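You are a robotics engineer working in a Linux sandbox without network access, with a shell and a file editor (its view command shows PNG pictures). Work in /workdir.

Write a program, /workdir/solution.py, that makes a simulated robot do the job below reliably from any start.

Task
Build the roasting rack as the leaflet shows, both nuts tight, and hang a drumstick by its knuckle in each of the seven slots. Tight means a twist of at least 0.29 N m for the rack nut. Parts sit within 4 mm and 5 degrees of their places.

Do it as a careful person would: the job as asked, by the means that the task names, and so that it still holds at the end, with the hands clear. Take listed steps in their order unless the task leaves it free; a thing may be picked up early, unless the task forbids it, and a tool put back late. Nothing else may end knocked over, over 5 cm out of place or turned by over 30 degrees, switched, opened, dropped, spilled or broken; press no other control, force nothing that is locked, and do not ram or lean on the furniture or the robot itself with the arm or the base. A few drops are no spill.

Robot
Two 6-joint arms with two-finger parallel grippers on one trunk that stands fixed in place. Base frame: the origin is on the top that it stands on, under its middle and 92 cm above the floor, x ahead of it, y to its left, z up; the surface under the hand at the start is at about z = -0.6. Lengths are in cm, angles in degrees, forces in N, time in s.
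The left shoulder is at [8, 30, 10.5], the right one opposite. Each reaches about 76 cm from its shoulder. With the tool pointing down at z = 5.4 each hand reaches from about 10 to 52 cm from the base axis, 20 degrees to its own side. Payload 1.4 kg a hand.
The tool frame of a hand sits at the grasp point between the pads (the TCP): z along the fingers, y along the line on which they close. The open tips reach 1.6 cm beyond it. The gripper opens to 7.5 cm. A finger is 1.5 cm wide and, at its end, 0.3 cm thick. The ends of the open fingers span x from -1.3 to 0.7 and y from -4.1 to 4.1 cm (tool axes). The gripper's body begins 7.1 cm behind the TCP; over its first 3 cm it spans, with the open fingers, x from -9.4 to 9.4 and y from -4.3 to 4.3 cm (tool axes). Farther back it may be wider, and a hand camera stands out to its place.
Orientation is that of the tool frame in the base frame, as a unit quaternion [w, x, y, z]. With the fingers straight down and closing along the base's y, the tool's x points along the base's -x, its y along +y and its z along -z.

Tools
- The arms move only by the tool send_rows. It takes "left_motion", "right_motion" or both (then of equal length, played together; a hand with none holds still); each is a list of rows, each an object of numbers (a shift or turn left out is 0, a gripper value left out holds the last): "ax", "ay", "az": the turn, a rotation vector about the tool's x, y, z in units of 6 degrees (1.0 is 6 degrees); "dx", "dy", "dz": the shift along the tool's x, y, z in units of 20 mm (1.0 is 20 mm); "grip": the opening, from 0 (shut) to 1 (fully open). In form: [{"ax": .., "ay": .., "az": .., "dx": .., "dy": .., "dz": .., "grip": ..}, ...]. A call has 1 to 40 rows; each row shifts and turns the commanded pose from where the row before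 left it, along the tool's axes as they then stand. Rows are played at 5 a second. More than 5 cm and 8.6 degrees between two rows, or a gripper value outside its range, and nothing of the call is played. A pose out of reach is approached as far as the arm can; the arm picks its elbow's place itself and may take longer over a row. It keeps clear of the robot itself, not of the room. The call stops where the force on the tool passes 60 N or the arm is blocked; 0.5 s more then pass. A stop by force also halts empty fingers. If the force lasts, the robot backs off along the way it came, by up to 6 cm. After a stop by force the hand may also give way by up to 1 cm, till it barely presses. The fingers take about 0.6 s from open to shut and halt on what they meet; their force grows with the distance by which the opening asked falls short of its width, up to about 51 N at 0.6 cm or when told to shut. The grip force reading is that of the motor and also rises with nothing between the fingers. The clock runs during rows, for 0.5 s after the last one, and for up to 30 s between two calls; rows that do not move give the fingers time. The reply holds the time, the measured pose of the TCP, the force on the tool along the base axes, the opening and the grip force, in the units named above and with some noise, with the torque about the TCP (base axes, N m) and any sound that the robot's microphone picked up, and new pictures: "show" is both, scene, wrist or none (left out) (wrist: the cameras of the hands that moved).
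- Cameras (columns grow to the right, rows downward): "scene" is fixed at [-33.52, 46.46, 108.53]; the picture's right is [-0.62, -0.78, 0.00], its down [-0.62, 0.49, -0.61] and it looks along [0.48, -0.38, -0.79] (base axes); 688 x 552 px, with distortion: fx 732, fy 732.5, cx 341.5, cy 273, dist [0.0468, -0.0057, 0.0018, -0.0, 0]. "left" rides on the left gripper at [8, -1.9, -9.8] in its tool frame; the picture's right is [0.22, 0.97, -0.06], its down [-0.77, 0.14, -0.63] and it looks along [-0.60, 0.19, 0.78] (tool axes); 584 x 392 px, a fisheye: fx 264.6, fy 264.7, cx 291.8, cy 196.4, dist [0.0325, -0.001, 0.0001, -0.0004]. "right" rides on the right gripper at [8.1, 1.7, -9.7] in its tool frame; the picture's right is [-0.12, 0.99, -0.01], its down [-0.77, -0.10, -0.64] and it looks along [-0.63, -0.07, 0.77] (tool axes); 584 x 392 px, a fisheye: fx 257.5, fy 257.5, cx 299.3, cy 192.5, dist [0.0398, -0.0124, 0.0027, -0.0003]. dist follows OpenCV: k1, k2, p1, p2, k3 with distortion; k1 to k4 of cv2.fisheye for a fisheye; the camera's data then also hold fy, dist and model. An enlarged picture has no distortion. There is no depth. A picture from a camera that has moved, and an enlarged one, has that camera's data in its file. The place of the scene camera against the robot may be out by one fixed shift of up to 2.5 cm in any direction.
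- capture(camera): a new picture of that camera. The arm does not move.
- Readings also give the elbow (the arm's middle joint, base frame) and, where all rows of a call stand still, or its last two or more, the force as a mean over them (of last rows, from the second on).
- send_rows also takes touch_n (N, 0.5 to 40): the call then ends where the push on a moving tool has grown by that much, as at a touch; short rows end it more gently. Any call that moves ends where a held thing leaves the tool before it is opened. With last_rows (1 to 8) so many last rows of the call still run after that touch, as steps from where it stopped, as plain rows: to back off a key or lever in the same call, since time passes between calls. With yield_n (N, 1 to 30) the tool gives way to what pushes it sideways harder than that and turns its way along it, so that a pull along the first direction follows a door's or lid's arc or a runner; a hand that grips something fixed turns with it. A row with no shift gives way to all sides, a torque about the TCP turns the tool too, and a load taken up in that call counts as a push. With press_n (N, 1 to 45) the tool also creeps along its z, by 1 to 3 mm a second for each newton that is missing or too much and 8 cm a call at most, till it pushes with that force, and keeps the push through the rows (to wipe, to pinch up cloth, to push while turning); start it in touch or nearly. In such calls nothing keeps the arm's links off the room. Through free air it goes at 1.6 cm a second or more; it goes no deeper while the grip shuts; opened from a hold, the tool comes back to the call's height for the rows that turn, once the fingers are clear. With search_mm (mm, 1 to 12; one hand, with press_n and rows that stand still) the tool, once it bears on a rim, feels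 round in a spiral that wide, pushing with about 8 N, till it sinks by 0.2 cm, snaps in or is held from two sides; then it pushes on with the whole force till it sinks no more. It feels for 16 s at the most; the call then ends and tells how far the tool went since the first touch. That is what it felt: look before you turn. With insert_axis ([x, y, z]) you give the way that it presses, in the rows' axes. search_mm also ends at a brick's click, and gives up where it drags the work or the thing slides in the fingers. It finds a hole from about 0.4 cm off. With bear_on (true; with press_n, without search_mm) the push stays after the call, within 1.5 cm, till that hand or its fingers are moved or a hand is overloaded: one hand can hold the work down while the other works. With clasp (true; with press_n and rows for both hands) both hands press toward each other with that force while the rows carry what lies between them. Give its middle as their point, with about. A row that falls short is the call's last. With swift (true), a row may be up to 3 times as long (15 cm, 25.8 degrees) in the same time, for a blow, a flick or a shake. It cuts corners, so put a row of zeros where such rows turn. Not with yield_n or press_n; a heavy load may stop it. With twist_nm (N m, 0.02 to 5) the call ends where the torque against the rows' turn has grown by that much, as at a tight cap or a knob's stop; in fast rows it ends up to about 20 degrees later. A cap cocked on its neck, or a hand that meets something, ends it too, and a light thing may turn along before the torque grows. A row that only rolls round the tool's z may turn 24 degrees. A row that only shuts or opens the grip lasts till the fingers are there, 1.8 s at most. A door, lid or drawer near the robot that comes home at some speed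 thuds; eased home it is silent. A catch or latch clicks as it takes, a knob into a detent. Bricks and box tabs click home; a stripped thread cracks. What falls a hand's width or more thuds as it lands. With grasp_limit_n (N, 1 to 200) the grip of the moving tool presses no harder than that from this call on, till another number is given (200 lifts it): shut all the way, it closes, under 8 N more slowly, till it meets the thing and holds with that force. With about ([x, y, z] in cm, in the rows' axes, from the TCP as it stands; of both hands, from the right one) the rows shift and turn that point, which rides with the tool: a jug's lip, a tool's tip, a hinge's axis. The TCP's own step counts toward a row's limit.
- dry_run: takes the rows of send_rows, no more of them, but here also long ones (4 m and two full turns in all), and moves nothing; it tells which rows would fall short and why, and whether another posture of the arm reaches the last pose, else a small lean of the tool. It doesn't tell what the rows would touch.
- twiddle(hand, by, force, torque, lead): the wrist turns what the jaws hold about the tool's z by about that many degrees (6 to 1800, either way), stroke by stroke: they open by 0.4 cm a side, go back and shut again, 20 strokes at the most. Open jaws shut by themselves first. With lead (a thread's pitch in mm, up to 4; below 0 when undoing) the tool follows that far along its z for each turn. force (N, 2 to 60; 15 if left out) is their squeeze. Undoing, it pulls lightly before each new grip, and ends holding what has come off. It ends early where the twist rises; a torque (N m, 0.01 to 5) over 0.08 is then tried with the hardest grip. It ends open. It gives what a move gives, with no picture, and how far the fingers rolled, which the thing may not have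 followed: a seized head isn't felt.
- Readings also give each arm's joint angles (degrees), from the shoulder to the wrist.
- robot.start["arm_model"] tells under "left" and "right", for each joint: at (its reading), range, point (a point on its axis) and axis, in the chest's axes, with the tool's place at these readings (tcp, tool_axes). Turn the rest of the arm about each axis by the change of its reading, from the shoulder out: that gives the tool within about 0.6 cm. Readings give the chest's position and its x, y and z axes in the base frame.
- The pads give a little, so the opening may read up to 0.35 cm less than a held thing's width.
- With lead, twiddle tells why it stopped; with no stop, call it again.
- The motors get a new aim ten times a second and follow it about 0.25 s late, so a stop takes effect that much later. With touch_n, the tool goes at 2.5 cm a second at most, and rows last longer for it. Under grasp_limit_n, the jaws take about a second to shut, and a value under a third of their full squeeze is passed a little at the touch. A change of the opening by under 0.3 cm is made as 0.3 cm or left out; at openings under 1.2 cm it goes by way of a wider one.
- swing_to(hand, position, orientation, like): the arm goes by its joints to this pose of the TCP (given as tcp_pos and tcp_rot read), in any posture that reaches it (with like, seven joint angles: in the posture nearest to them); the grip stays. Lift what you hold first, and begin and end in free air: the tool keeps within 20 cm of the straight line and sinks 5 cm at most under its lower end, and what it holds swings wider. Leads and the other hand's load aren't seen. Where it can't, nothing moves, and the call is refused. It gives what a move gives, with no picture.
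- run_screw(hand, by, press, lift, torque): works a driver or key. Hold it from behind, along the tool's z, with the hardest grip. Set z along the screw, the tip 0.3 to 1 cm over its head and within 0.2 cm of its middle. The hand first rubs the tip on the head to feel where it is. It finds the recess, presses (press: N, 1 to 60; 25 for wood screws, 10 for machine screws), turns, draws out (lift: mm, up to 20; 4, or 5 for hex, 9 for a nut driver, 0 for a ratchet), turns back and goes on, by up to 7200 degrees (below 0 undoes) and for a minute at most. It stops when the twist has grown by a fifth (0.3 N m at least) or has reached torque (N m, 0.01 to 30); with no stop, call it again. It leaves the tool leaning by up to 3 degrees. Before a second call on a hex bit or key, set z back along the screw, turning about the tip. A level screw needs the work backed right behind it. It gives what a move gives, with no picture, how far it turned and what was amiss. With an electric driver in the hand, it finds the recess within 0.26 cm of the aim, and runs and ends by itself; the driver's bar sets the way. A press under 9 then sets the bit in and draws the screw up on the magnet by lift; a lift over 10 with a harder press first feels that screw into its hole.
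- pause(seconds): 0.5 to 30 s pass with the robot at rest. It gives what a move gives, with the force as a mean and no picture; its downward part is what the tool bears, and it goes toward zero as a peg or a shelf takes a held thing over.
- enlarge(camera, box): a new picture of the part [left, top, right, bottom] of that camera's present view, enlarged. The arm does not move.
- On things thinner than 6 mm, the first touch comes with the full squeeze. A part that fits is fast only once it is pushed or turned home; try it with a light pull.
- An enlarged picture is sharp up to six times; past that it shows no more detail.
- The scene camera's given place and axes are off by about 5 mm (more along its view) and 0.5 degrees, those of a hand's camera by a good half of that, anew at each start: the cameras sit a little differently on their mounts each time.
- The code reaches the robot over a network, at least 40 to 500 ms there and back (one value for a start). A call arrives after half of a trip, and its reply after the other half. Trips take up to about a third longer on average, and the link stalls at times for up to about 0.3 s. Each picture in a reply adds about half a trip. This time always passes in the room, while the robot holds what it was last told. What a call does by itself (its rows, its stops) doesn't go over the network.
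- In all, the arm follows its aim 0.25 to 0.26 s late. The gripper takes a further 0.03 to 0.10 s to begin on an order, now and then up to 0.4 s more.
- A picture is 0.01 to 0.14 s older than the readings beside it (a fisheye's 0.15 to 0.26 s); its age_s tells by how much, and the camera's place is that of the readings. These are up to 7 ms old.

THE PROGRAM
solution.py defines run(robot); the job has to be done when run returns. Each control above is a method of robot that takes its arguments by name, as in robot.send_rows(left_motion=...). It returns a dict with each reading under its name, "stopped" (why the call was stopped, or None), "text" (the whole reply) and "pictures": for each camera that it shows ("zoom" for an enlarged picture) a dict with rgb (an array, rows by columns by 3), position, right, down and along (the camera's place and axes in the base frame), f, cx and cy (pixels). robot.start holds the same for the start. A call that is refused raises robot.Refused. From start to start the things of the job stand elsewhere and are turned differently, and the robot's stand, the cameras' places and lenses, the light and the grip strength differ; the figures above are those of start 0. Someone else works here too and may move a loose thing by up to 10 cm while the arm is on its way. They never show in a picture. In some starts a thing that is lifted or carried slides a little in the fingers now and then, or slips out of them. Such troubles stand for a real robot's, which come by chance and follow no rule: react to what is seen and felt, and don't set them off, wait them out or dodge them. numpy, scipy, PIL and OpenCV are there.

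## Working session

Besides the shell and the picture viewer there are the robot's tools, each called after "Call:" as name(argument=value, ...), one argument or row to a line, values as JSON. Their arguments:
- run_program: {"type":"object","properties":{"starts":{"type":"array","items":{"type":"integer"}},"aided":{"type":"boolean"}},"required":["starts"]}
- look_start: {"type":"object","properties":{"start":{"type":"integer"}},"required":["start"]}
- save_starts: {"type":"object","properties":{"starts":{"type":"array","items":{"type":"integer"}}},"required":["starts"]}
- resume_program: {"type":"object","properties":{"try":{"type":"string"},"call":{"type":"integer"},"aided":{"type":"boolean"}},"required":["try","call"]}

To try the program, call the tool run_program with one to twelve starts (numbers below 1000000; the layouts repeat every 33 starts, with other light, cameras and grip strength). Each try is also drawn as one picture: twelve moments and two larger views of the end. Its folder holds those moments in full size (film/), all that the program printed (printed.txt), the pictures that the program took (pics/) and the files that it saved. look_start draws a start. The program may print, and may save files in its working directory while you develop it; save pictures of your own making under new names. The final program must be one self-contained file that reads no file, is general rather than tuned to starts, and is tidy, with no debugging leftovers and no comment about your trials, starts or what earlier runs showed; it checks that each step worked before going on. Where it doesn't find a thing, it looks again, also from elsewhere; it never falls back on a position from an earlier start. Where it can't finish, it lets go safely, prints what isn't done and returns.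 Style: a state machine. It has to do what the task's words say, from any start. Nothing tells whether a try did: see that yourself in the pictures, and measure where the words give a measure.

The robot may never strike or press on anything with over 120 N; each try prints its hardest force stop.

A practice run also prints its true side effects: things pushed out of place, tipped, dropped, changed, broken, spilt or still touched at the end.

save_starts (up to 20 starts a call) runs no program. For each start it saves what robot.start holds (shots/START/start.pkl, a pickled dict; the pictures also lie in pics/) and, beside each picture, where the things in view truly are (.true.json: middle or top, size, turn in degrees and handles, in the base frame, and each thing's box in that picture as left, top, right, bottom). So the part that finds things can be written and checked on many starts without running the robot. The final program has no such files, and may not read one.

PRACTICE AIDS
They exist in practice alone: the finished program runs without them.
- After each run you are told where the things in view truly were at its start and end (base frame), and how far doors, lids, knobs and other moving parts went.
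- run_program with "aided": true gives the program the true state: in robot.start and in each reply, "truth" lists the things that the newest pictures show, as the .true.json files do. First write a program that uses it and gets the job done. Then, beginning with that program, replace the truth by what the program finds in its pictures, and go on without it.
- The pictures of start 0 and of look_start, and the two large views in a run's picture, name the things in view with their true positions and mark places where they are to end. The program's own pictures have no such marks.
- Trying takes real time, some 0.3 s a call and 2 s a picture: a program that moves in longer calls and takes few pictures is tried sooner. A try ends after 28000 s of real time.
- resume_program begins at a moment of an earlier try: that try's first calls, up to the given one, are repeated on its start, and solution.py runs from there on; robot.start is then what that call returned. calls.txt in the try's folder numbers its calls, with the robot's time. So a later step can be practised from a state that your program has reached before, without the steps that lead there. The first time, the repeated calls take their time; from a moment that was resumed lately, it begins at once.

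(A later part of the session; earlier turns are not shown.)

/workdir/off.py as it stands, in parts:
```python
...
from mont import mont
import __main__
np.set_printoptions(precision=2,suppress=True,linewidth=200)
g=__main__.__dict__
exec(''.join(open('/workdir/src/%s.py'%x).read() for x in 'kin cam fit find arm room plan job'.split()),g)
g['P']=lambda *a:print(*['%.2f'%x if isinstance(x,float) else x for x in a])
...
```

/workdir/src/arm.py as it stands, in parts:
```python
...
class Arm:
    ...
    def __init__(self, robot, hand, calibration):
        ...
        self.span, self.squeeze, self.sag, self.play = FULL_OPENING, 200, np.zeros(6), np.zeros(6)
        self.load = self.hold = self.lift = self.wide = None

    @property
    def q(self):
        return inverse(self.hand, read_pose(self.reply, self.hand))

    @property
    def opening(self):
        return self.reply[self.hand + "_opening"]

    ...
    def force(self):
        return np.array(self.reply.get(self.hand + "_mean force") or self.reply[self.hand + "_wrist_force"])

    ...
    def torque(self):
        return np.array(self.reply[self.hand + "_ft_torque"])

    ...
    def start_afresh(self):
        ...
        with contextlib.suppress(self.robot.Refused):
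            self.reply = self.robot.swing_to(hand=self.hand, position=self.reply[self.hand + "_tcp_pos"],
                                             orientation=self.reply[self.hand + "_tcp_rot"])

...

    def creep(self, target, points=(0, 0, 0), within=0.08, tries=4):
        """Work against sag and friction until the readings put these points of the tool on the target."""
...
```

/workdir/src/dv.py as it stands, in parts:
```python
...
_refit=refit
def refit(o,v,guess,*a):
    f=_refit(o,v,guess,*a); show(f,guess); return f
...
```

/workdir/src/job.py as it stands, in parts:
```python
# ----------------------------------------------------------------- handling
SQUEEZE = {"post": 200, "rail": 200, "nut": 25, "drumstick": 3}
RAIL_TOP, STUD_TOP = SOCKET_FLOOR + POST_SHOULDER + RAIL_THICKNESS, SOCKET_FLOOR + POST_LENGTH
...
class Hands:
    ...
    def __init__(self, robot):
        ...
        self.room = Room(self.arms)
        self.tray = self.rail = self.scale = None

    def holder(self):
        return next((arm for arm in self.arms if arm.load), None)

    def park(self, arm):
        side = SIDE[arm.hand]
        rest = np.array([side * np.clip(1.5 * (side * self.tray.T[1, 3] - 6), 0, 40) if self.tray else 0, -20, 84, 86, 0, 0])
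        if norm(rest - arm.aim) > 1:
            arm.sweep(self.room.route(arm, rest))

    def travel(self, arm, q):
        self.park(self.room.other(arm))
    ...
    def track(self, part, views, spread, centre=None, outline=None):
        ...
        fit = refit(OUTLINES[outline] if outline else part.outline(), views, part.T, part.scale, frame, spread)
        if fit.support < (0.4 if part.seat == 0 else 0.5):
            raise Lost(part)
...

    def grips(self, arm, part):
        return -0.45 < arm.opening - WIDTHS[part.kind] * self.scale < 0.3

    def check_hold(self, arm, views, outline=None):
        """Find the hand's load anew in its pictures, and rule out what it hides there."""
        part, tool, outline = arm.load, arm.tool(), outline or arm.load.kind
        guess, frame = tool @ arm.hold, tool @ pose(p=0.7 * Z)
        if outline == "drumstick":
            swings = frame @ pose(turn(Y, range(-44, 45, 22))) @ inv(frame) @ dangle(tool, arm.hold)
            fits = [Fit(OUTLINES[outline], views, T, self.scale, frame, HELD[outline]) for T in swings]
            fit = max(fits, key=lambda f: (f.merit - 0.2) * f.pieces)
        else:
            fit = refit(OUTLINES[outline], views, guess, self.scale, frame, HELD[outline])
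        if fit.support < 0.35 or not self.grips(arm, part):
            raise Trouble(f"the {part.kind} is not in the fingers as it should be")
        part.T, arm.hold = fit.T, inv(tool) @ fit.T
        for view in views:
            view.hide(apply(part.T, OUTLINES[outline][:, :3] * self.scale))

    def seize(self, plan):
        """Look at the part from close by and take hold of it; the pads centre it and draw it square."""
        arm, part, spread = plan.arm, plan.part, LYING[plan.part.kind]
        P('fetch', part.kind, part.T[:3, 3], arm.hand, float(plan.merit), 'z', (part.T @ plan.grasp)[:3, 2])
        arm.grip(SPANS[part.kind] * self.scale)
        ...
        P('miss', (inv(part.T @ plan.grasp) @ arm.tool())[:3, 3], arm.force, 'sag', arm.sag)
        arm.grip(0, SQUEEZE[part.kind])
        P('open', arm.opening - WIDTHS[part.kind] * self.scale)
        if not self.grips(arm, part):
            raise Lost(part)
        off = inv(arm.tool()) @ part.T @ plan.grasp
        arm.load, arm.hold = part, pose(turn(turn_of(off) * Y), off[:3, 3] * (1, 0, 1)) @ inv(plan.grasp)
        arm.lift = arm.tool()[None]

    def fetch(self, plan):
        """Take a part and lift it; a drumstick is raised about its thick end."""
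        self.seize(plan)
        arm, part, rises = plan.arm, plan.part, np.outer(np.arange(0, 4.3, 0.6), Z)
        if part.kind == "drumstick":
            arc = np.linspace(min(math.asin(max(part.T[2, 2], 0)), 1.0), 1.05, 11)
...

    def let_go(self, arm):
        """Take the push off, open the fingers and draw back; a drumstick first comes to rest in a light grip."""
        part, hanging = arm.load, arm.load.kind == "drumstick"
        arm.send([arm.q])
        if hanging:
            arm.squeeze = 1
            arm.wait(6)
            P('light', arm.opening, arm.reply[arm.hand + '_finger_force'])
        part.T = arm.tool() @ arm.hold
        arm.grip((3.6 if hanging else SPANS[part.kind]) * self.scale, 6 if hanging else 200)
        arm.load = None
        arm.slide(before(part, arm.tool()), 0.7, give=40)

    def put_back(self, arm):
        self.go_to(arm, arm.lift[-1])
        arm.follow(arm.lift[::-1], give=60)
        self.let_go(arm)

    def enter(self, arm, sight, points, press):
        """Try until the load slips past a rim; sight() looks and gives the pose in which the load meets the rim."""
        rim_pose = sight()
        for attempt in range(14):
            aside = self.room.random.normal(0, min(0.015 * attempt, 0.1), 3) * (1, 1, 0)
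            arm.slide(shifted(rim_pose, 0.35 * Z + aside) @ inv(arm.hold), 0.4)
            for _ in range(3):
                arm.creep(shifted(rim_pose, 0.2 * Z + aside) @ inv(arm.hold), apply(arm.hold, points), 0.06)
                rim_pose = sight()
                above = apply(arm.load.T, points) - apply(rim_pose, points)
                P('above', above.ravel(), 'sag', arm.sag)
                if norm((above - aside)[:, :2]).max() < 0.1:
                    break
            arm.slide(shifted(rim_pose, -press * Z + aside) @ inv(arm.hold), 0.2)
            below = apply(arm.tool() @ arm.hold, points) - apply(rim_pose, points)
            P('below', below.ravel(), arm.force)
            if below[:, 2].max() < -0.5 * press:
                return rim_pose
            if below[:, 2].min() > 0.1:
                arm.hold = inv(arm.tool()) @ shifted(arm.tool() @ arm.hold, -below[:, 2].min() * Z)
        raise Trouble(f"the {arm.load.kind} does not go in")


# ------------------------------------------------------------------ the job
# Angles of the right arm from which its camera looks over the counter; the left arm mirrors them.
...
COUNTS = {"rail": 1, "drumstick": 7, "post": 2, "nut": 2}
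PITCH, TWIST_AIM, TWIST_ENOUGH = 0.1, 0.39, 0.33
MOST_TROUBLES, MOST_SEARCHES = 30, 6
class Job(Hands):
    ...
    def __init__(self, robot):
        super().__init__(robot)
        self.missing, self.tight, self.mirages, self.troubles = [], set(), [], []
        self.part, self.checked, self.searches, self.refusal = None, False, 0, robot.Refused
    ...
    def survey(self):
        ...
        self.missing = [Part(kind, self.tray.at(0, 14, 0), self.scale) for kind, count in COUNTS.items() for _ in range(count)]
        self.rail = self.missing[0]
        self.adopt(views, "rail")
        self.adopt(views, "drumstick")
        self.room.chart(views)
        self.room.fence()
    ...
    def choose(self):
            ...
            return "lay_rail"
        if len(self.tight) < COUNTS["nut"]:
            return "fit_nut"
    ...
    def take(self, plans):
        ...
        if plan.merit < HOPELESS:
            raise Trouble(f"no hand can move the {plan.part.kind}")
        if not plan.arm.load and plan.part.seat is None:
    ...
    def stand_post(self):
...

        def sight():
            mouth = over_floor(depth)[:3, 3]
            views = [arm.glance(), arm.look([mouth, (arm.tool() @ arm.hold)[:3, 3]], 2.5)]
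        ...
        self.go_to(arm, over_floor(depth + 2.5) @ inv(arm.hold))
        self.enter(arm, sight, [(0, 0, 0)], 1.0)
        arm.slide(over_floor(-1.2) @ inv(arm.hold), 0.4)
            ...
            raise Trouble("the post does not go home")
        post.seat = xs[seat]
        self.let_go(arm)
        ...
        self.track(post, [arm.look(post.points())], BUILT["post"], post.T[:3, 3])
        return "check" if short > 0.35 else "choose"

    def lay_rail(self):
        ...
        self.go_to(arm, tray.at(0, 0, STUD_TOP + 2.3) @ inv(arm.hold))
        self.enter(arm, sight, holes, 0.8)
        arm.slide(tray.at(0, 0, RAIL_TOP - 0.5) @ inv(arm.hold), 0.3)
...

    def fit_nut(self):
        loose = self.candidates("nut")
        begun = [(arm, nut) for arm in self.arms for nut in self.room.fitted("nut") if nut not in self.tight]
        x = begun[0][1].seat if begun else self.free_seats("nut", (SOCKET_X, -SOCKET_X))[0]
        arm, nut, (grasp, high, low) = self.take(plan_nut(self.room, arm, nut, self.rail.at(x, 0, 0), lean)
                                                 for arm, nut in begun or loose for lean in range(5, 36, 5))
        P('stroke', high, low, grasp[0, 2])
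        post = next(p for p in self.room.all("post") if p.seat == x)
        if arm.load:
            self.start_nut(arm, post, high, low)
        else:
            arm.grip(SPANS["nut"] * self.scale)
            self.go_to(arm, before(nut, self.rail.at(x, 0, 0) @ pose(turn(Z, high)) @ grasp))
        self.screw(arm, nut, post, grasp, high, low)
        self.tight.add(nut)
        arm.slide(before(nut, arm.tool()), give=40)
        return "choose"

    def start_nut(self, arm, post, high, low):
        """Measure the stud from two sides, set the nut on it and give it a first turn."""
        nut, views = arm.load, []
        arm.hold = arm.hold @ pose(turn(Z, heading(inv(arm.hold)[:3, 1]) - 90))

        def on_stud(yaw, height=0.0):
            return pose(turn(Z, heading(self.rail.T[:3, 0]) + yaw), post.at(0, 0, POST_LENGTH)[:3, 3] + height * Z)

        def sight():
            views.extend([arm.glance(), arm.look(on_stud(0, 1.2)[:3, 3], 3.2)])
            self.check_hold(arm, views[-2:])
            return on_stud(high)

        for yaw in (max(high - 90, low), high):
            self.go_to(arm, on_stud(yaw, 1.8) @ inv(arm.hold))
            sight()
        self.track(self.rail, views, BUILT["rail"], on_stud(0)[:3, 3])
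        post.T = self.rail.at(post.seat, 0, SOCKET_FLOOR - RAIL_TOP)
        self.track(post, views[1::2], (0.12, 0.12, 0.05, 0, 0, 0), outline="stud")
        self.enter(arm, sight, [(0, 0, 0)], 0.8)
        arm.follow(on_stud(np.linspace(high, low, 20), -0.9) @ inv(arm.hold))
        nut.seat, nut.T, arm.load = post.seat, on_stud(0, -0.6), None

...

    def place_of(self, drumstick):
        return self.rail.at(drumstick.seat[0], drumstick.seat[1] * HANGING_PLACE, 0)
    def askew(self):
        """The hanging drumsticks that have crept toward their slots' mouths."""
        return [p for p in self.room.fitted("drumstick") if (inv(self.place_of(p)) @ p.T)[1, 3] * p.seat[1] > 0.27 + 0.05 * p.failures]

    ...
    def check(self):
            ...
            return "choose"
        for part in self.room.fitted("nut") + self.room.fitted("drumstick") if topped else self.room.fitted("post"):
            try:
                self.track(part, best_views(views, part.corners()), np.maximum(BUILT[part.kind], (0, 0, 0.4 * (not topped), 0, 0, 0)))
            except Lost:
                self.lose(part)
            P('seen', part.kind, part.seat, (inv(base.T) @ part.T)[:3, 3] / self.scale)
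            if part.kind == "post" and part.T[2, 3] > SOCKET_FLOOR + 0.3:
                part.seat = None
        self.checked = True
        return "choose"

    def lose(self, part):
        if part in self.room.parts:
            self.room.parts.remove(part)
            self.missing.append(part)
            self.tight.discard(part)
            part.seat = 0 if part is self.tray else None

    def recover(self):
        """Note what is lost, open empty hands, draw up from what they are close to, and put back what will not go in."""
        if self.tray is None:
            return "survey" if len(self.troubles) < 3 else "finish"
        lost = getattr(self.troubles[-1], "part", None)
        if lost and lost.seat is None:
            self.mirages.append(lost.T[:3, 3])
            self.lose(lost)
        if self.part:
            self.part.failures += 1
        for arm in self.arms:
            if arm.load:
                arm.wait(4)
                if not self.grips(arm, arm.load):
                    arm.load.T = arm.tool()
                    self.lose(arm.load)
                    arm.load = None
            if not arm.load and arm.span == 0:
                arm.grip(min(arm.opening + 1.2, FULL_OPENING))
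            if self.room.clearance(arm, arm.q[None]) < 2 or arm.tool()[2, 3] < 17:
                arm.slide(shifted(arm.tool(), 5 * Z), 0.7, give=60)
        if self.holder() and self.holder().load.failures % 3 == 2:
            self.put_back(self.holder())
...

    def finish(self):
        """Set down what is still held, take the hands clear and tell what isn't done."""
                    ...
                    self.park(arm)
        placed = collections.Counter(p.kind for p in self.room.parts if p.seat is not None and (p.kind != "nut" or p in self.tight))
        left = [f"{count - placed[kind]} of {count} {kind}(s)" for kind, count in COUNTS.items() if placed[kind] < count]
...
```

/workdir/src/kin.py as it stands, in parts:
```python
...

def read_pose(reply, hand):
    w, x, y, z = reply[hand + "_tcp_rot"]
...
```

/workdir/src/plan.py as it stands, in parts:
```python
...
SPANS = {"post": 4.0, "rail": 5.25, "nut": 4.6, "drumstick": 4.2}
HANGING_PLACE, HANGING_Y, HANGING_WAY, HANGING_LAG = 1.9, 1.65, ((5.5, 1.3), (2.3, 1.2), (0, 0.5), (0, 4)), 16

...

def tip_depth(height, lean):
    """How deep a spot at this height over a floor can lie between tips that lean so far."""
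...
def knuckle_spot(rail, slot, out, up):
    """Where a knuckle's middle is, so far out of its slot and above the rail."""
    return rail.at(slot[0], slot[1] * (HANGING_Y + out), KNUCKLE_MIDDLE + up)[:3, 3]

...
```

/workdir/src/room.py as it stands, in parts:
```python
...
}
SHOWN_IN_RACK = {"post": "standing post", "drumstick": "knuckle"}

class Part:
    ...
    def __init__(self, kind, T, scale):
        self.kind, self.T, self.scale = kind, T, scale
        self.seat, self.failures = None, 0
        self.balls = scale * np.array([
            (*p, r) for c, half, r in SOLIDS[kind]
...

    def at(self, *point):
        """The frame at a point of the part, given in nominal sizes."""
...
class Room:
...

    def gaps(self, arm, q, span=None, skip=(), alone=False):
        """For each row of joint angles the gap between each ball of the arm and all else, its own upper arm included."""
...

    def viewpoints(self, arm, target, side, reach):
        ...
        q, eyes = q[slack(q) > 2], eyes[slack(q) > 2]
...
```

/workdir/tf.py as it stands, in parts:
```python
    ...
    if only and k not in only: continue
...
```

```bash
cd /workdir && cat > sup.py <<'E'
# sup.py glob : support statistics per state/outline
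import re,glob,sys,collections,numpy as np
S=collections.defaultdict(list)
for f in sorted(glob.glob('runs/'+sys.argv[1]+'/out.txt')):
    st='';lines=open(f).read().split('\n')
    for l,nx,pv in zip(lines,lines[1:],['']+lines):
        if 'STATE' in l: st=l.split()[-1]
        m=re.search(r'fit(\d+) ([a-z ]+) \[.*sup ([\d.]+) ([-\d.]+) (\d+)',l)
        if m: S[st,m[2],'pick' if 'fetch' in pv else 'hung' if 'hung' in nx else 'gap' if 'gap' in nx else ''].append((float(m[3]),f.split('/')[1].split('start')[1]+':'+m[1]))
for k,v in sorted(S.items()):
    v.sort(); print(*k,len(v),'med',v[len(v)//2][0],' '.join('%.2f(%s)'%x for x in v[:7]))
E
python sup.py '023*'
```

```text
check knuckle  9 med 0.91 0.21(6:135) 0.22(10:86) 0.89(4:108) 0.89(4:110) 0.91(4:113) 0.93(4:107) 0.95(4:112)
check nut  6 med 0.76 0.17(10:85) 0.69(10:84) 0.73(6:133) 0.76(4:106) 0.76(6:134) 0.84(4:105)
check rail  3 med 0.91 0.90(10:83) 0.91(4:104) 0.92(6:132)
check standing post  3 med 0.8 0.38(1:38) 0.80(1:39) 0.80(2:12)
check tray  2 med 0.84 0.84(1:37) 0.84(2:11)
fit_nut nut  102 med 0.85 0.31(10:64) 0.59(6:55) 0.64(6:113) 0.68(2:58) 0.68(6:117) 0.69(6:114) 0.72(2:53)
fit_nut nut gap 92 med 0.8 0.68(2:66) 0.68(4:60) 0.68(6:122) 0.69(6:124) 0.70(2:62) 0.71(4:42) 0.71(6:121)
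fit_nut nut pick 12 med 0.97 0.84(6:112) 0.89(2:52) 0.90(7:46) 0.95(10:48) 0.95(2:31) 0.95(7:30) 0.97(10:34)
fit_nut rail  12 med 0.81 0.74(6:41) 0.76(2:34) 0.77(6:86) 0.77(7:33) 0.79(10:37) 0.80(4:33) 0.81(6:57)
fit_nut stud  12 med 0.9 0.79(2:56) 0.79(6:116) 0.81(4:48) 0.85(10:52) 0.86(4:34) 0.88(10:38) 0.90(6:42)
hang_drumstick drumstick pick 33 med 0.8 0.09(7:80) 0.17(7:82) 0.19(2:89) 0.44(7:84) 0.59(2:90) 0.70(2:85) 0.71(2:86)
hang_drumstick knuckle  44 med 0.95 0.40(6:131) 0.41(10:82) 0.56(6:130) 0.61(4:64) 0.65(6:128) 0.81(4:94) 0.81(6:144)
hang_drumstick knuckle hung 19 med 0.9 0.55(2:84) 0.85(2:78) 0.85(4:67) 0.85(4:79) 0.85(6:141) 0.85(7:66) 0.90(4:73)
hang_drumstick rail  43 med 0.83 0.30(2:88) 0.51(10:80) 0.52(10:78) 0.66(4:81) 0.69(7:62) 0.71(7:64) 0.73(2:74)
lay_rail frame  18 med 0.79 0.69(4:26) 0.71(6:24) 0.73(10:28) 0.73(10:32) 0.74(10:26) 0.74(6:34) 0.76(6:26)
lay_rail rail  40 med 0.87 0.77(10:25) 0.78(10:33) 0.78(6:22) 0.81(6:23) 0.82(6:25) 0.83(10:31) 0.83(6:27)
lay_rail rail pick 10 med 0.93 0.83(4:23) 0.84(10:23) 0.86(7:17) 0.88(6:21) 0.92(4:19) 0.93(10:19) 0.95(2:24)
stand_post post  50 med 0.89 0.69(10:14) 0.80(7:2) 0.81(1:12) 0.81(4:12) 0.81(6:4) 0.81(6:8) 0.81(7:10)
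stand_post post pick 12 med 0.81 0.64(10:11) 0.73(7:9) 0.74(4:1) 0.77(4:9) 0.77(6:1) 0.78(2:13) 0.81(10:1)
stand_post standing post  12 med 0.91 0.39(1:36) 0.82(7:16) 0.84(6:16) 0.88(2:22) 0.90(10:18) 0.90(4:18) 0.91(6:10)
stand_post tray  50 med 1.0 0.94(10:13) 0.96(1:29) 0.96(2:9) 0.97(1:21) 0.97(1:25) 0.97(1:31) 0.97(2:3)
```

```bash
cd /workdir
cat > /tmp/e.py <<'E'
import sys; sys.path.insert(0,'/workdir')
from ed import *
between('room','    def gaps(self','    def viewpoints','''    def gaps(self, arm, q, span=None, skip=()):
        """Gaps by row of joint angles, kind of obstacle and ball of the arm; the other arm counts as being at rest."""
        centres, radii = arm.balls(q, span)
        frames, (others, sizes) = chain(arm.hand, q), self.other(arm).balls(self.other(arm).rest, FULL_OPENING)
        beside = (centres - frames[1][:, None, :3, 3]) @ frames[1][:, :3, :3]
        beside[..., 2] -= np.clip(beside[..., 2], 0, UPPER)
        wrist_out = ((frames[5] - frames[0])[:, :3, 3] * frames[0][:, :3, 0]).sum(1)
        apart = (spatial.distance.cdist(centres.reshape(-1, 3), others) - sizes).min(1).reshape(len(q), -1)
        return np.stack([self.to_parts(centres, radii, [arm.load, *skip]), self.to_surroundings(centres, radii),
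                         centres[..., 2] - BOARD - radii, apart - radii - 1,
                         np.where(np.arange(len(radii)) < N_HAND_BALLS, norm(beside) - radii - 6, wrist_out[:, None] - 2)], 1)

    def clearance(self, arm, q):
        return self.gaps(arm, q).min((1, 2))

    def comfort(self, arm, stages, span, skip):
        """From 0 (barely) to 1 (easily), or below 0: how well the arm can take each choice of pose in all its stages."""
        angles = [arm.angles(poses) for poses in stages]
        comfort = np.minimum(np.min([slack(q) for q in angles], 0) / 12, 1)
        for q in angles:
            live = comfort > 0
            if live.any():
                gaps = self.gaps(arm, q[live], span, skip).min(1)
                gaps[:, :len(TIP_ALLOWANCE)] += TIP_ALLOWANCE
                comfort[live] = np.minimum(comfort[live], gaps.min(1) / 1.5)
        return comfort

    def roomy(self, arm, poses):
        """Joint angles for those of these poses that lie in free air, and their indices."""
        q = arm.angles(poses)
        k = np.nonzero(slack(q) > 2)[0]
        k = k[self.clearance(arm, q[k]) > 2.5] if len(k) else k
        return q[k], k

    def route(self, arm, goal):
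        """Joint angles that lead to the goal through free air; near its ends the way may be as tight as they are."""
        ends = np.array([arm.aim, goal])
        room, trees = self.gaps(arm, ends).min(2), ([ends[:1]], [ends[1:]])

        def allowed(q, margin):
            needed = (room - 0.3 + 0.05 * margin * effort(q[:, None], ends)[..., None]).min(1)
            return (self.gaps(arm, q).min(2) > np.minimum(needed, margin)).all(1)

        def free(a, b, margin):
            q = np.linspace(a, b, 3 + int(effort(a, b)))
            return allowed(q[::5], margin).all() and allowed(q, margin).all()

        def shortened(way, margin):
            k = next(k for k in range(len(way) - 1, 0, -1) if k == 1 or free(way[0], way[k], margin))
            return [way[k]] + (shortened(way[k:], margin) if k < len(way) - 1 else [])

        if free(*ends, 2):
            return [goal]
        for spread, margin in ((6, 2), (12, 2), (25, 2), (45, 2), (6, 1), (12, 1), (25, 1), (45, 1)):
            aside = self.random.normal(0, spread, (400, 6)) * (1, 1, 1, 0.5, 0.5, 1)
            aside[:, 3] -= aside[:, 1] + aside[:, 2]
            vias = ends[0] + np.clip(self.random.uniform(-0.3, 1.3, (400, 1)), 0, 1) * (goal - ends[0]) + aside
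            vias = np.clip(vias, LOW + 2, HIGH - 2)
            vias = vias[allowed(vias, margin + 0.5)][:80]
            for via in vias[np.argsort(effort(vias[:, None], ends).sum(1))]:
                ways = []
                for tree in trees:
                    way = min(tree, key=lambda w: effort(w[-1], via))
                    if free(way[-1], via, margin):
                        ways.append(np.vstack([way, via]))
                        tree.append(ways[-1])
                if len(ways) == 2:
                    return shortened(np.vstack([ways[0], ways[1][-2::-1]]), margin)
        raise Trouble("there is no free way")

''')
between('room','        q = arm.angles(pose(turn(sides',None,'''        cameras = pose(turn(sides, self.random.uniform(0, 360, n)) @ aimed, eyes)
        q, k = self.roomy(arm, cameras @ inv(arm.calibration.camera(arm.hand)))
        faults = norm(eyes[k] - target - unit(side) * reach) + 0.03 * norm(q - arm.aim) + 10 * bool(arm.load)
        return [(fault, arm, angles) for fault, angles in zip(faults, q)]
''')
sub('kin','def read_pose','''def effort(a, b):
    """Roughly how far the arm has to move between joint angles."""
    return norm((a - b) * (0.8, 0.8, 0.7, 0.5, 0.4, 0.25))


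def read_pose''')
sub('arm','''        self.load = self.hold = self.lift = self.wide = None
''','''        self.load = self.hold = self.grasped = self.lift = self.wide = None
        self.rest, self.idle_twists = np.array([0.0, -20, 84, 86, 0, 0]), [0.06]
''')
sub('arm','''    @property
    def force(self):''','''    @property
    def grip_force(self):
        return self.reply[self.hand + "_finger_force"]

    @property
    def force(self):''')
sub('arm','''    def creep(self''','''    def circle(self, centre, radius):
        self.follow(shifted(centre, ring(radius, 10, 0)[np.arange(12) % 10]))

    def creep(self''')
between('fit','def refit',None,'''def refit(outline, views, guess, scale, frame, spread, wider=4):
    """A fit near the guess or, where that is clearly better, so many times farther from it."""
    near = Fit(outline, views, guess, scale, frame, spread)
    if near.support > 0.85:
        return near
    far = Fit(outline, views, guess, scale, frame, np.multiply(spread, wider))
    far = Fit(outline, views, far.T, scale, frame, spread)
    return far if far.support > near.support + 0.1 else near
''')
sub('plan',"HANGING_PLACE, HANGING_Y, HANGING_WAY, HANGING_LAG = 1.9, 1.65, ((5.5, 1.3), (2.3, 1.2), (0, 0.5), (0, 4)), 16",
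"HANGING_PLACE, HANGING_WAY, HANGING_LAG = 1.85, ((3.3, 1.4), (2.1, 1.2), (0, 0.5), (0, 4)), 12")
sub('plan','HANGING_Y + out','HANGING_PLACE + out')
sub('plan','def tip_depth','''def lean_of(up):
    """The lean at which this direction of the tool points upward."""
    return math.degrees(math.atan2(-up[0], -up[2]))


def tip_depth''')
# ---- job
sub('job','"drumstick": 3}','"drumstick": 2}')
between('job','    def park(self','    def travel','''    def park(self, arm):
        if norm(arm.rest - arm.aim) > 1:
            arm.sweep(self.room.route(arm, arm.rest))

''')
sub('job',"if fit.support < (0.4 if part.seat == 0 else 0.5):","if fit.support < 0.6:")
between('job','    def grips(self','    def seize','''    def grips(self, arm, part):
        return -0.35 < arm.opening - WIDTHS[part.kind] * self.scale < 0.3

    def check_hold(self, arm, views, outline=None):
        """Find the hand's load anew in its pictures, and rule out what it hides there; tells whether it shows well."""
        part, tool, outline = arm.load, arm.tool(), outline or arm.load.kind
        frame = tool @ pose(p=0.7 * Z)
        if outline == "drumstick":
            swings = frame @ pose(turn(Y, range(-66, 67, 22))) @ inv(frame) @ dangle(tool, arm.grasped)
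            fits = [Fit(OUTLINES[outline], views, T, self.scale, frame, HELD[outline]) for T in swings]
            fit = max(fits, key=lambda f: (f.merit - 0.2) * f.pieces)
            show(fit, fit.guess)
        else:
            guess = tool @ (arm.hold if outline == "knuckle" else arm.grasped)
            fit = refit(OUTLINES[outline], views, guess, self.scale, frame, HELD[outline], (5, 1, 5, 1, 5, 1))
        if fit.support < 0.45 and outline != "drumstick" or not self.grips(arm, part):
            raise Trouble(f"the {part.kind} is not in the fingers as it should be")
        part.T, arm.hold = fit.T, inv(tool) @ fit.T
        for view in views:
            view.hide(apply(part.T, OUTLINES[part.kind][:, :3] * self.scale))
        return fit.support > 0.45

''')
between('job','        arm.grip(0, SQUEEZE[part.kind])','        arm.lift = arm.tool()[None]','''        arm.grip(0, SQUEEZE[part.kind])
        for _ in range(3):
            if part.kind == "drumstick" and arm.grip_force > 4.5:
                P('again', arm.grip_force)
                arm.grip(arm.opening + 0.8, 6)
                arm.grip(0, SQUEEZE[part.kind])
        P('open', arm.opening - WIDTHS[part.kind] * self.scale, arm.grip_force)
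        if not self.grips(arm, part):
            raise Trouble(f"the fingers have missed the {part.kind}")
        off = inv(arm.tool()) @ part.T @ plan.grasp
        arm.hold = arm.grasped = pose(turn(turn_of(off) * Y), off[:3, 3] * (1, 0, 1)) @ inv(plan.grasp)
        arm.load = part
''')
between('job','    def let_go(self','# ------------------------------------------------------------------ the job','''    def let_go(self, arm):
        """Take the push off, open the fingers and draw back."""
        part, gently = arm.load, arm.load.kind == "drumstick"
        arm.send([arm.q])
        part.T = arm.tool() @ arm.hold
        arm.grip((3.6 if gently else SPANS[part.kind]) * self.scale, 5 if gently else 200)
        arm.load = None
        arm.slide(before(part, arm.tool()), 0.7, give=40)

    def put_back(self, arm):
        part = arm.load
        self.go_to(arm, arm.lift[-1])
        arm.follow(arm.lift[::-1], give=60)
        self.let_go(arm)
        self.lose(part)

    def lose(self, part):
        if part in self.room.parts:
            self.room.parts.remove(part)
            self.missing.append(part)
            part.seat, part.turns, part.twists = 0 if part is self.tray else None, 0, []

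    def enter(self, arm, sight, points, press):
        """Press the load on a rim and feel round till it sinks; sight() looks and gives the pose in which they meet."""
        def aim(height):
            return shifted(rim_pose, height * Z) @ inv(arm.hold)

        def misses():
            return apply(arm.tool() @ arm.hold, points) - apply(rim_pose, points)

        for _ in range(4):
            rim_pose = sight()
            arm.slide(aim(0.6), 0.4)
            for _ in range(3):
                arm.creep(aim(0.4), apply(arm.hold, points), 0.06)
                rim_pose = sight()
                P('above', misses().ravel(), 'sag', arm.sag)
                if norm(misses()[:, :2]).max() < 0.1:
                    break
            arm.slide(aim(-press), 0.2)
            P('below', misses().ravel(), arm.force)
            for radius in (0.25, 0.4, 0.55, 0.7):
                if misses()[:, 2].max() > -0.55 * press:
                    arm.circle(aim(-press), radius)
                    P('circled', misses().ravel(), arm.force)
            if misses()[:, 2].max() < -0.55 * press:
                return
            arm.grasped = shifted(arm.grasped, -max(misses()[:, 2].min() + 0.1, 0) * arm.tool()[2, :3])
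            arm.slide(aim(2), 0.5, give=40)
        raise Trouble(f"the {arm.load.kind} does not go in")


''')
sub('job','''        self.tray = self.rail = self.scale = None
''','''        self.tray = self.rail = self.scale = None
        self.missing = []
''')
sub('job','self.missing, self.tight, self.mirages, self.troubles = [], set(), [], []','self.mirages, self.troubles = [], []')
sub('job','PITCH, TWIST_AIM, TWIST_ENOUGH = 0.1, 0.39, 0.33','SINKING_PER_TURN, FREE_TURNS = 0.085, 4.5')
sub('room','''        self.seat, self.failures = None, 0
''','''        self.seat, self.failures, self.turns, self.twists = None, 0, 0, []
''')
sub('room','''    def at(self, *point):''','''    def tight(self):
        """Whether a nut has taken enough twist; the more strokes have slipped on it, the less reserve is asked."""
        return max(self.twists, default=0) > np.interp(len(self.twists), (1, 7), (TWIST_AIM, TWIST_NEEDED))

    def at(self, *point):''')
sub('room','''SHOWN_IN_RACK =''','''TWIST_NEEDED, TWIST_AIM = 0.29, 0.4
SHOWN_IN_RACK =''')
sub('job','''        self.rail = self.missing[0]
''','''        self.rail = self.missing[0]
        for arm in self.arms:
            arm.rest[0] = SIDE[arm.hand] * np.clip(1.5 * (SIDE[arm.hand] * tray.T[1, 3] - 6), 0, 40)
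''')
sub('job','''        if len(self.tight) < COUNTS["nut"]:''','''        if not all(nut.tight() for nut in self.room.all("nut")):''')
between('job','        self.enter(arm, sight, [(0, 0, 0)], 1.0)','        post.seat = xs[seat]','''        self.enter(arm, sight, [(0, 0, 0)], 1.1)
        arm.slide(over_floor(-1.1) @ inv(arm.hold), 0.4)
        if short() > 0.3:
            arm.circle(over_floor(short() - 1.3) @ inv(arm.hold), 0.3)
            arm.slide(over_floor(-1.1) @ inv(arm.hold), 0.4)
        P('home', (inv(over_floor(0)) @ arm.tool() @ arm.hold)[:3, 3], arm.force)
        left = short()
        if left > depth / 2:
            raise Trouble("the post does not go home")
''')
sub('job','''        def sight():
            mouth''','''        def short():
            return (arm.tool() @ arm.hold - over_floor(0))[2, 3]

        def sight():
            mouth''')
sub('job','return "check" if short > 0.35 else "choose"','return "check" if left > 0.35 else "choose"')
sub('job','self.enter(arm, sight, holes, 0.8)','self.enter(arm, sight, holes, 0.9)')
between('job','    def fit_nut(self','    def place_of','''    def fit_nut(self):
        loose = self.candidates("nut")
        begun = [(arm, nut) for arm in self.arms for nut in self.room.fitted("nut") if not nut.tight()]
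        x = begun[0][1].seat if begun else self.free_seats("nut", (SOCKET_X, -SOCKET_X))[0]
        arm, nut, (grasp, high, low) = self.take(plan_nut(self.room, arm, nut, self.rail.at(x, 0, 0), lean)
                                                 for arm, nut in begun or loose for lean in range(5, 36, 5))
        P('stroke', high, low, grasp[0, 2])
        high, low = heading(self.rail.T[:3, 0]) + (high, low)
        if arm.load:
            self.start_nut(arm, next(p for p in self.room.all("post") if p.seat == x), high, low)
        else:
            arm.grip(SPANS["nut"] * self.scale)
            self.go_to(arm, before(nut, self.round_nut(nut, low) @ grasp))
            self.track(nut, [arm.glance(), arm.look(nut.points(), 3)], BUILT["nut"])
            arm.slide(self.round_nut(nut, low) @ grasp, 0.7)
        self.screw(arm, nut, grasp, high, low)
        arm.grip(SPANS["nut"] * self.scale)
        arm.slide(before(nut, arm.tool()), give=40)
        return "check"

    def start_nut(self, arm, post, high, low):
        """Measure the stud from two sides, set the nut on it and give it a first turn."""
        nut, views = arm.load, []
        arm.hold = arm.grasped = arm.grasped @ pose(turn(Z, heading(inv(arm.grasped)[:3, 1]) - 90))

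        def on_stud(yaw, height=0.0):
            return pose(turn(Z, yaw), post.at(0, 0, POST_LENGTH)[:3, 3] + height * Z)

        def look():
            views.extend([arm.glance(), arm.look(on_stud(0, 1.2)[:3, 3], 3.2)])
            self.check_hold(arm, views[-2:])

        def sight():
            look()
            if nut.T[2, 3] > on_stud(0, 1.2)[2, 3]:
                self.track(post, views[-1:], (0.15, 0.15, 0.01, 0, 0, 0), outline="stud")
            return on_stud(high)

        for yaw in (max(high - 90, low), high):
            self.go_to(arm, on_stud(yaw, 1.9) @ inv(arm.hold))
            look()
        self.track(self.rail, views, BUILT["rail"], on_stud(0)[:3, 3])
        post.T = self.rail.at(post.seat, 0, SOCKET_FLOOR - RAIL_TOP)
        self.track(post, views[1::2], (0.12, 0.12, 0.05, 0, 0, 0), outline="stud")
        self.enter(arm, sight, [(0, 0, 0)], 0.8)
        arm.follow(on_stud(np.linspace(high, low, 20), -0.9) @ inv(arm.hold))
        nut.seat, nut.T, nut.turns, arm.load = post.seat, on_stud(0, -0.6), (high - low) / 360, None

    def round_nut(self, nut, yaw, press=0.0):
        """Frames on a fitted nut's axis, a little above the rail."""
        return pose(turn(Z, yaw), (*nut.T[:2, 3], self.rail.at(nut.seat, 0, 0.4)[2, 3] - press))

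    def screw(self, arm, nut, grasp, high, low):
        """Run a nut down stroke by stroke: lightly and fast at first, then with a firm grip, feeling the twist."""
        yaws = np.linspace(high, low, 2 + int((high - low) / 15))
        for _ in range(int(12 * 360 / (high - low))):
            arm.grip(SPANS["nut"] * self.scale)
            arm.follow(self.round_nut(nut, yaws[-2::-1]) @ grasp, swift=True)
            nut.T[2, 3] = self.rail.at(nut.seat, 0, max(0.6 - SINKING_PER_TURN * nut.turns, 0))[2, 3]
            self.track(nut, [arm.glance(), arm.look(nut.points(), 3)], BUILT["nut"])
            arm.creep(self.round_nut(nut, high) @ grasp, within=0.12)
            firm = nut.turns > FREE_TURNS * self.scale
            arm.grip(0, 200 if firm else 12)
            if not self.grips(arm, nut):
                raise Trouble("the fingers have missed the nut")
            nut.turns += (high - low) / 360
            if firm:
                self.wrench(arm, nut, grasp, high, low)
            else:
                arm.follow(self.round_nut(nut, yaws[1:], 0.4) @ grasp, swift=True)
                arm.idle_twists.append(arm.torque[2])
                P('fast', arm.opening, arm.force, arm.torque)
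            if nut.tight():
                return
        raise Trouble("the nut does not get tight")

    def wrench(self, arm, nut, grasp, yaw, low):
        """One firm stroke that bears down on the rack; it ends where the twist is enough or grows no more."""
        twists, press = [0.0, 0.0], 2 + 0.7 * min(len(nut.twists), 2)
        arm.slide(self.round_nut(nut, yaw, press) @ grasp, 0.5)
        while yaw > low:
            yaw = max(yaw - np.interp(twists[-1], (0.05, 0.1, 0.3), (24, 10, 3)), low)
            arm.follow([self.round_nut(nut, yaw, press) @ grasp] * 2, swift=True)
            twists.append(arm.torque[2] - np.median(arm.idle_twists[-30:]))
            if max(twists) < 0.06:
                arm.idle_twists.append(arm.torque[2])
            steady = np.convolve(twists, (0.5, 0.5), "valid")
            if steady[-1] > TWIST_AIM or steady.max() > 0.2 and steady[-3:].max() < steady[:-3].max(initial=0) + 0.02:
                break
        P('wrench', float(nut.turns), np.array(twists[2:]), float(np.median(arm.idle_twists[-30:])), arm.opening, arm.force)
        nut.twists += [steady.max()] * int(steady.max() > 0.2)
        arm.send([arm.q])

    # Hanging the drumsticks
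    def hang_drumstick(self):
        rail, slots, arm = self.rail, self.free_seats("drumstick", SLOTS), self.holder()
        if arm:
            slot = max((s for s in slots if s[1] == slots[0][1]), key=lambda s: hanging_ways(self.room, arm, rail, s)[2].max())
        else:
            arm, _, slot = self.take(plan_drumsticks(self.room, rail, slots))
        tool, views = self.bring_upright(arm, slot)
        self.track(rail, views, BUILT["rail"], knuckle_spot(rail, slot, 0, 0))
        arm.slide(self.over_slot(arm, tool, slot, *HANGING_WAY[1]), 0.7)
        self.track(rail, self.sight_drumstick(arm, slot, "knuckle")[0], BUILT["rail"], knuckle_spot(rail, slot, 0, 0))
        arm.creep(self.over_slot(arm, tool, slot, *HANGING_WAY[1]))
        lowest = max(-0.05 - lowest_tip(inv(rail.T) @ self.over_slot(arm, tool, slot, 0, 0)), 0) / self.scale
        arm.slide(self.over_slot(arm, tool, slot, 0, min(lowest + 0.7, HANGING_WAY[1][1])), 0.4)
        self.set_down_knuckle(arm, tool, slot, lowest)
        return "choose"

    def bring_upright(self, arm, slot):
        """Bring the drumstick, hanging straight, before its slot. Where it sticks at a slant that the hand cannot
        make up for, the hand leans so far that the drumstick's weight turns it between the pads."""
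        lag = 0
        for _ in range(9):
            views, clear = self.sight_drumstick(arm, slot, "drumstick")
            straight = lean_of(arm.hold[:3, 2])
            slant = abs(straight - lean_of(arm.tool()[2, :3]))
            if clear and slant < 3.5 and norm((self.over_slot(arm, arm.tool(), slot, *HANGING_WAY[0]) - arm.tool())[:3, 3]) < 1.5:
                return leaning(heading(arm.tool()[:3, 1]) - 90, straight, np.zeros(3), 0.0), views
            lag = max(lag, slant)
            yaw, lean, merit = hanging_ways(self.room, arm, self.rail, slot)
            k = np.argmax(merit - abs(lean - straight) / 150 - 0.35 * (abs(lean - straight) > 3) + self.room.whim(arm.load, len(merit)) / 3)
            P('upright', float(straight), 'slant', float(slant), 'way', float(yaw[k]), lean[k], float(merit[k]), arm.grip_force)
            if abs(lean[k] - straight) > 3:
                self.lean_over(arm, lean[k] + math.copysign(lag, lean[k] - straight))
                lag = 0
            else:
                arm.squeeze = 5
                self.go_to(arm, self.over_slot(arm, leaning(yaw[k], straight, np.zeros(3), 0.0), slot, *HANGING_WAY[0]))
        raise Trouble("the drumstick does not hang straight")

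    def lean_over(self, arm, lean):
        """Go to the nearest pose in free air in which the hand leans so far."""
        tool, aside = arm.tool(), self.room.random.normal(0, 1, (1500, 4)) * self.room.random.uniform(0, 1, (1500, 1))
        q, _ = self.room.roomy(arm, leaning(heading(tool[:3, 1]) - 90 + 120 * aside[:, 3], lean, tool[:3, 3] + 18 * aside[:, :3], TIP))
        if not len(q):
            raise Trouble("there is no room to lean the hand")
        self.travel(arm, q[effort(q, arm.aim).argmin()])

    def over_slot(self, arm, tool, slot, out, up):
        """The pose, turned like this tool, that puts the held knuckle so far out of its slot and above the rail.
        It allows for the knuckle's slipping toward the camera's side as the fingers open."""
        spot = knuckle_spot(self.rail, slot, out - 0.2 * slot[1] * tool[:3, 0] @ self.rail.T[:3, 1], up)
        return shifted(tool, spot - apply(tool @ arm.hold, KNUCKLE_MIDDLE * self.scale * Z))

    def sight_drumstick(self, arm, slot, outline):
        views = [arm.glance(), arm.look((arm.tool() @ arm.hold)[:3, 3] - Z, 4)]
        clear = self.check_hold(arm, views, outline)
        P('held', arm.opening, 'axis', arm.load.T[:3, 2], apply(arm.hold, KNUCKLE_MIDDLE * self.scale * Z), 'at', apply(inv(self.rail.T), arm.load.T[:3, 3]) / self.scale - (slot[0], 0, 0))
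        return views, clear

    def set_down_knuckle(self, arm, tool, slot, up):
        part, target = arm.load, self.over_slot(arm, tool, slot, 0, up)
        arm.slide(target, 0.3)
        arm.creep(target, within=0.15, tries=2)
        self.sight_drumstick(arm, slot, "knuckle")
        if norm((self.over_slot(arm, arm.tool(), slot, 0, up) - arm.tool())[:3, 3] * (1, 1, 0.6)) > 0.5:
            arm.slide(self.over_slot(arm, tool, slot, *HANGING_WAY[0]), 0.5)
            raise Trouble("the drumstick does not go into its slot")
        part.seat = slot
        self.let_go(arm)
        part.T = self.place_of(part)
        self.track(part, [arm.look(part.T[:3, 3], 4)], BUILT["drumstick"])
        P('hung', slot, apply(inv(self.rail.T), part.T[:3, 3]) / self.scale - (slot[0], 0, 0))

''')
sub('job','* p.seat[1] > 0.27 + 0.05 * p.failures]','* p.seat[1] > 0.32 + 0.05 * p.failures]')
between('job','        for part in self.room.fitted("nut") + self.room.fitted("drumstick") if topped','    def finish','''        for part in self.room.fitted("nut") + self.room.fitted("drumstick") if topped else self.room.fitted("post"):
            try:
                self.track(part, best_views(views, part.corners()), np.maximum(BUILT[part.kind], (0, 0, 0.2, 0, 0, 0)))
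            except Lost:
                self.lose(part)
            P('seen', part.kind, part.seat, (inv(base.T) @ part.T)[:3, 3] / self.scale)
            if part.kind == "post" and part.T[2, 3] > SOCKET_FLOOR + 0.3:
                part.seat = None
            if part.tight() and (inv(base.T) @ part.T)[2, 3] > 0.3:
                part.twists = []
                raise Trouble("a nut is stuck above the rail")
        self.checked = True
        return "choose"

    def recover(self):
        """Note what is lost, open empty hands, draw up from what they are close to, and put back what will not go in."""
        if self.tray is None:
            return "survey" if len(self.troubles) < 3 else "finish"
        lost = getattr(self.troubles[-1], "part", None)
        if lost and lost.seat is None:
            self.mirages.append(lost.T[:3, 3])
            self.lose(lost)
        if self.part:
            self.part.failures += 1
        for arm in self.arms:
            if arm.load:
                arm.wait(4)
                if not self.grips(arm, arm.load):
                    arm.load.T = arm.tool()
                    self.lose(arm.load)
                    arm.load = None
            if not arm.load and arm.span == 0:
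                arm.grip(min(arm.opening + 1.6, FULL_OPENING))
            if self.room.clearance(arm, arm.q[None]) < 2 and not (arm.load and arm.load.kind == "drumstick"):
                with contextlib.suppress(Trouble):
                    arm.slide(shifted(arm.tool(), 4 * Z), 0.7, give=60)
        if self.holder() and self.holder().load.failures % 3 == 2:
            self.put_back(self.holder())
        elif self.part and self.part.seat is None and self.part.failures % 3 == 2:
            self.lose(self.part)
        return "check" if lost and lost.seat is not None else "choose"

''')
sub('job','(p.kind != "nut" or p in self.tight))','(p.kind != "nut" or p.tight()))')
sub('job','''            raise Trouble(f"no hand can move the {plan.part.kind}")''','''            self.mirages.append(plan.part.T[:3, 3])
            raise Trouble(f"no hand can move the {plan.part.kind}")''')
E
python /tmp/e.py && ./b.sh
```

```text
(no output)
```

```bash
cd /workdir && cat > /tmp/e.py <<'E'
import sys; sys.path.insert(0,'/workdir')
from ed import *
between('job','        if fit.support < 0.45 and outline','    def seize','''        clear = fit.support > 0.45
        if not (self.grips(arm, part) and (clear or part.kind == "drumstick")):
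            raise Trouble(f"the {part.kind} is not in the fingers as it should be")
        if clear or outline == "drumstick":
            arm.hold = inv(tool) @ fit.T
        part.T = tool @ arm.hold
        for view in views:
            view.hide(part.corners())
        return clear

''')
E
python /tmp/e.py
cat > dry.py <<'E'
# dry.py starts... : run the state machine on a perfect kinematic robot with true part poses (no vision)
import sys,json,glob,pickle,time,os
import numpy as np
np.set_printoptions(precision=1,suppress=True,linewidth=200)
exec(''.join(open('/workdir/src/%s.py'%x).read() for x in 'kin cam fit find arm room plan job'.split()))
V=int(os.environ.get('V',0)); LOG=[]
def P(*a):
    LOG.append(a)
    if V and a[0] not in('fast','wrench','above','below','miss','open','held','seen','home'): print(*['%.2f'%x if isinstance(x,float) else x for x in a])
def checkpoint(*a): pass
class Fake:
    class Refused(Exception): pass
    def __init__(s,n):
        s.start=pickle.load(open(f'/workdir/shots/{n%33}/start.pkl','rb')); s.T={h:forward(h,np.array([0,-8,82,84,0,0.])) for h in SIDE}; s.op={h:7.5 for h in SIDE}
        s.start.update(s.reply()); s.rows=0; s.worst=np.full(5,9.)
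    def reply(s):
        r=dict(stopped=None,text='')
        for h in SIDE:
            x,y,z,w=Rotation.from_matrix(s.T[h][:3,:3]).as_quat()
            r.update({h+'_tcp_pos':s.T[h][:3,3],h+'_tcp_rot':[w,x,y,z],h+'_opening':s.op[h],h+'_finger_force':2,h+'_wrist_force':[0,0,0],h+'_ft_torque':[0,0,.6 if hasattr(s,'J') and s.J.part and s.J.part.turns>5.5 else .06]})
        return r
    def send_rows(s,swift,grasp_limit_n,**m):
        (k,rows),=m.items(); h=k[:-7]
        for row in rows:
            s.T[h]=s.T[h]@pose(turn(np.array([row['ax'],row['ay'],row['az']])*6),np.array([row['dx'],row['dy'],row['dz']])*2); s.rows+=1
            if 'grip' in row: s.op[h]=row['grip']*7.5 or WIDTHS[s.J.part.kind]*s.J.scale
            q=inverse(h,s.T[h])
            if slack(q)<-2.5: P('LIMIT',h,q)
        return s.reply()
class NoView:
    def __getattr__(s,n): return lambda *a,**k:s
Arm.glance=Arm.look=lambda s,*a:NoView()
best_views=lambda v,*a:v
_sweep=Arm.sweep
def sweep(s,way):
    J=s.robot.J; c=np.vstack([s.aim,way]); q=np.vstack([np.linspace(a,b,12) for a,b in zip(c,c[1:])])
    G=J.room.gaps(s,q).min((0,2)); s.robot.worst=np.minimum(s.robot.worst,G)
    if G.min()<0: P('TIGHT',s.hand,J.state,G)
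    if len(way)>1: P('vias',len(way)-1,int(effort(c[1:],c[:-1]).sum()),int(effort(c[0],c[-1])))
    if s.load and s.load.kind=='drumstick':
        for x in q: swing(s,s.tool(x))
    _sweep(s,way)
Arm.sweep=sweep
def swing(a,tool):
    g=lean_of(tool[2,:3]); lam=max(a.lam,12) if a.squeeze>3 else a.lam; a.alpha=np.clip(a.alpha,g-lam,g+lam)
class Dry(Job):
    def rise(s):
        n=s.n; th={}; rnd=s.rnd=np.random.default_rng(n)
        for f in glob.glob(f'/workdir/shots/{n%33}/pics/*.true.json'):
            for t in json.load(open(f))['things']: th[t['name'],tuple(t['centre'])]=t
        s.calibration.errors=s.calibration.errors+np.tile(ERROR_SPREAD*np.r_[np.ones(6),np.zeros(15)],2)*rnd.normal(0,1,42)
        tr=next(t for t in th.values() if t['name']=='drip tray'); s.scale=k=tr['size'][0]/29.2; z0=tr['foot_top_z'][0]
        floor=grid(*SPACE,1.0,0); s.room.tall=0*floor[...,0]
        for t in th.values():
            c=np.array(t['centre'])-z0*Z; nm=t['name']
            if nm=='kettle': s.room.tall=25.*(np.minimum(norm(floor[...,:2]-c[:2])-10,norm(floor[...,:2]-t['handles'][0][:2])-4)<0)
            if 'yaw' not in t: continue
            R=turn(Z,t['yaw']); lo,hi=np.array(t['foot_top_z'])-z0
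            if nm=='drip tray': p=s.tray=Part('tray',pose(R,c*(1,1,0)),k); p.seat=0
            elif nm=='slotted rail': p=s.rail=Part('rail',pose(R@turn(Z,180*rnd.integers(2)),(*c[:2],hi)),k)
            elif nm in('rack post','rack nut'): p=Part(nm[5:],pose(R,(*c[:2],lo)),k)
            elif nm=='chicken drumstick': p=Part('drumstick',pose(turn(Z,t['yaw']-90)@turn(Y,95),c)@pose(p=4.55*k*Z),k)
            else: continue
            s.room.parts.append(p)
        for arm in s.arms: arm.rest[0]=SIDE[arm.hand]*np.clip(1.5*(SIDE[arm.hand]*s.tray.T[1,3]-6),0,40)
        s.room.fence(); s.setup(); return 'choose'
    def setup(s): pass
    def track(s,*a,**k): pass
    def grips(s,*a): return True
    def search(s):
        p=s.missing.pop(0); s.room.parts.append(p)
        if p.kind=='drumstick' and s.state0!='shift': p.T=getattr(p,'was',p.T)
        return 'choose'
    state0=''
    def seize(s,plan):
        plan.part.was=plan.part.T; Job.seize(s,plan); a=plan.arm; a.alpha=lean_of(a.hold[:3,2]); a.lam=s.rnd.choice([2,10,20,40])
    def check_hold(s,arm,views,outline=None):
        if outline=='drumstick':
            swing(arm,arm.tool()); T=leaning(0,arm.alpha,np.zeros(3),0.); arm.hold=inv(T)@dangle(T,arm.grasped)
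        arm.load.T=arm.tool()@arm.hold; return True
def test(n,cls=Dry):
    LOG.clear(); r=Fake(n); r.J=J=cls(r); J.n=n; t=time.process_time()
    import io,contextlib
    with contextlib.redirect_stdout(sys.stdout if V else io.StringIO()): J.run()
    m=' '.join('%s%s%.1f'%(a[1][0],a[3][0].upper(),a[4]) for a in LOG if a[0]=='fetch')
    tr=collections.Counter(str(a[2])[:28] for a in LOG if a[0]=='TROUBLE')
    print(n,m,'st',[int(a[1]-a[2]) for a in LOG if a[0]=='stroke'],'up',sum(a[0]=='upright' for a in LOG),r.worst,'lim',sum(a[0]=='LIMIT' for a in LOG),'%ds'%(time.process_time()-t),dict(tr) or '',flush=True)
    return J
MOST_TROUBLES=6
if __name__=='__main__':
    for n in sys.argv[1:]: test(int(n))
E
V=1 OMP_NUM_THREADS=1 python dry.py 2 2>&1 | grep -v "STATE choose" | tail -80
```

```text
STATE rise
STATE stand_post
fetch post [32.5 -1.7  0.7] right 0.97 z [ 0.3  0.1 -0.9]
TIGHT left stand_post [ 5.  -1.6 21.6 48.3  5.8]
vias 3 16 9
vias 3 55 46
STATE stand_post
fetch post [ 35.9 -23.8   0.7] left 0.87 z [ 0.1 -0.8 -0.6]
vias 2 86 75
TIGHT left stand_post [ 3.3 -1.6  8.4  7.9  5.4]
vias 4 83 69
vias 1 30 29
STATE lay_rail
rail merit -10.46
lay_rail: no hand can move the rail
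TROUBLE lay_rail no hand can move the rail
STATE recover
STATE lay_rail
rail merit -10.42
lay_rail: no hand can move the rail
TROUBLE lay_rail no hand can move the rail
STATE recover
STATE search
STATE lay_rail
rail merit -10.32
lay_rail: no hand can move the rail
TROUBLE lay_rail no hand can move the rail
STATE recover
STATE lay_rail
rail merit -10.17
lay_rail: no hand can move the rail
TROUBLE lay_rail no hand can move the rail
STATE recover
STATE lay_rail
rail merit -9.62
lay_rail: no hand can move the rail
TROUBLE lay_rail no hand can move the rail
STATE recover
STATE search
STATE lay_rail
rail merit -9.44
lay_rail: no hand can move the rail
TROUBLE lay_rail no hand can move the rail
STATE finish
TIGHT left finish [ 2.8 -1.6  6.2  7.1  4.9]
vias 3 88 76
Not done: 1 of 1 rail(s), 7 of 7 drumstick(s), 2 of 2 nut(s)
2 pR1.0 pL0.9 st [] up 0 [ 0.9 -1.6  3.9  2.2  4.9] lim 0 8s {'no hand can move the rail': 6}
```

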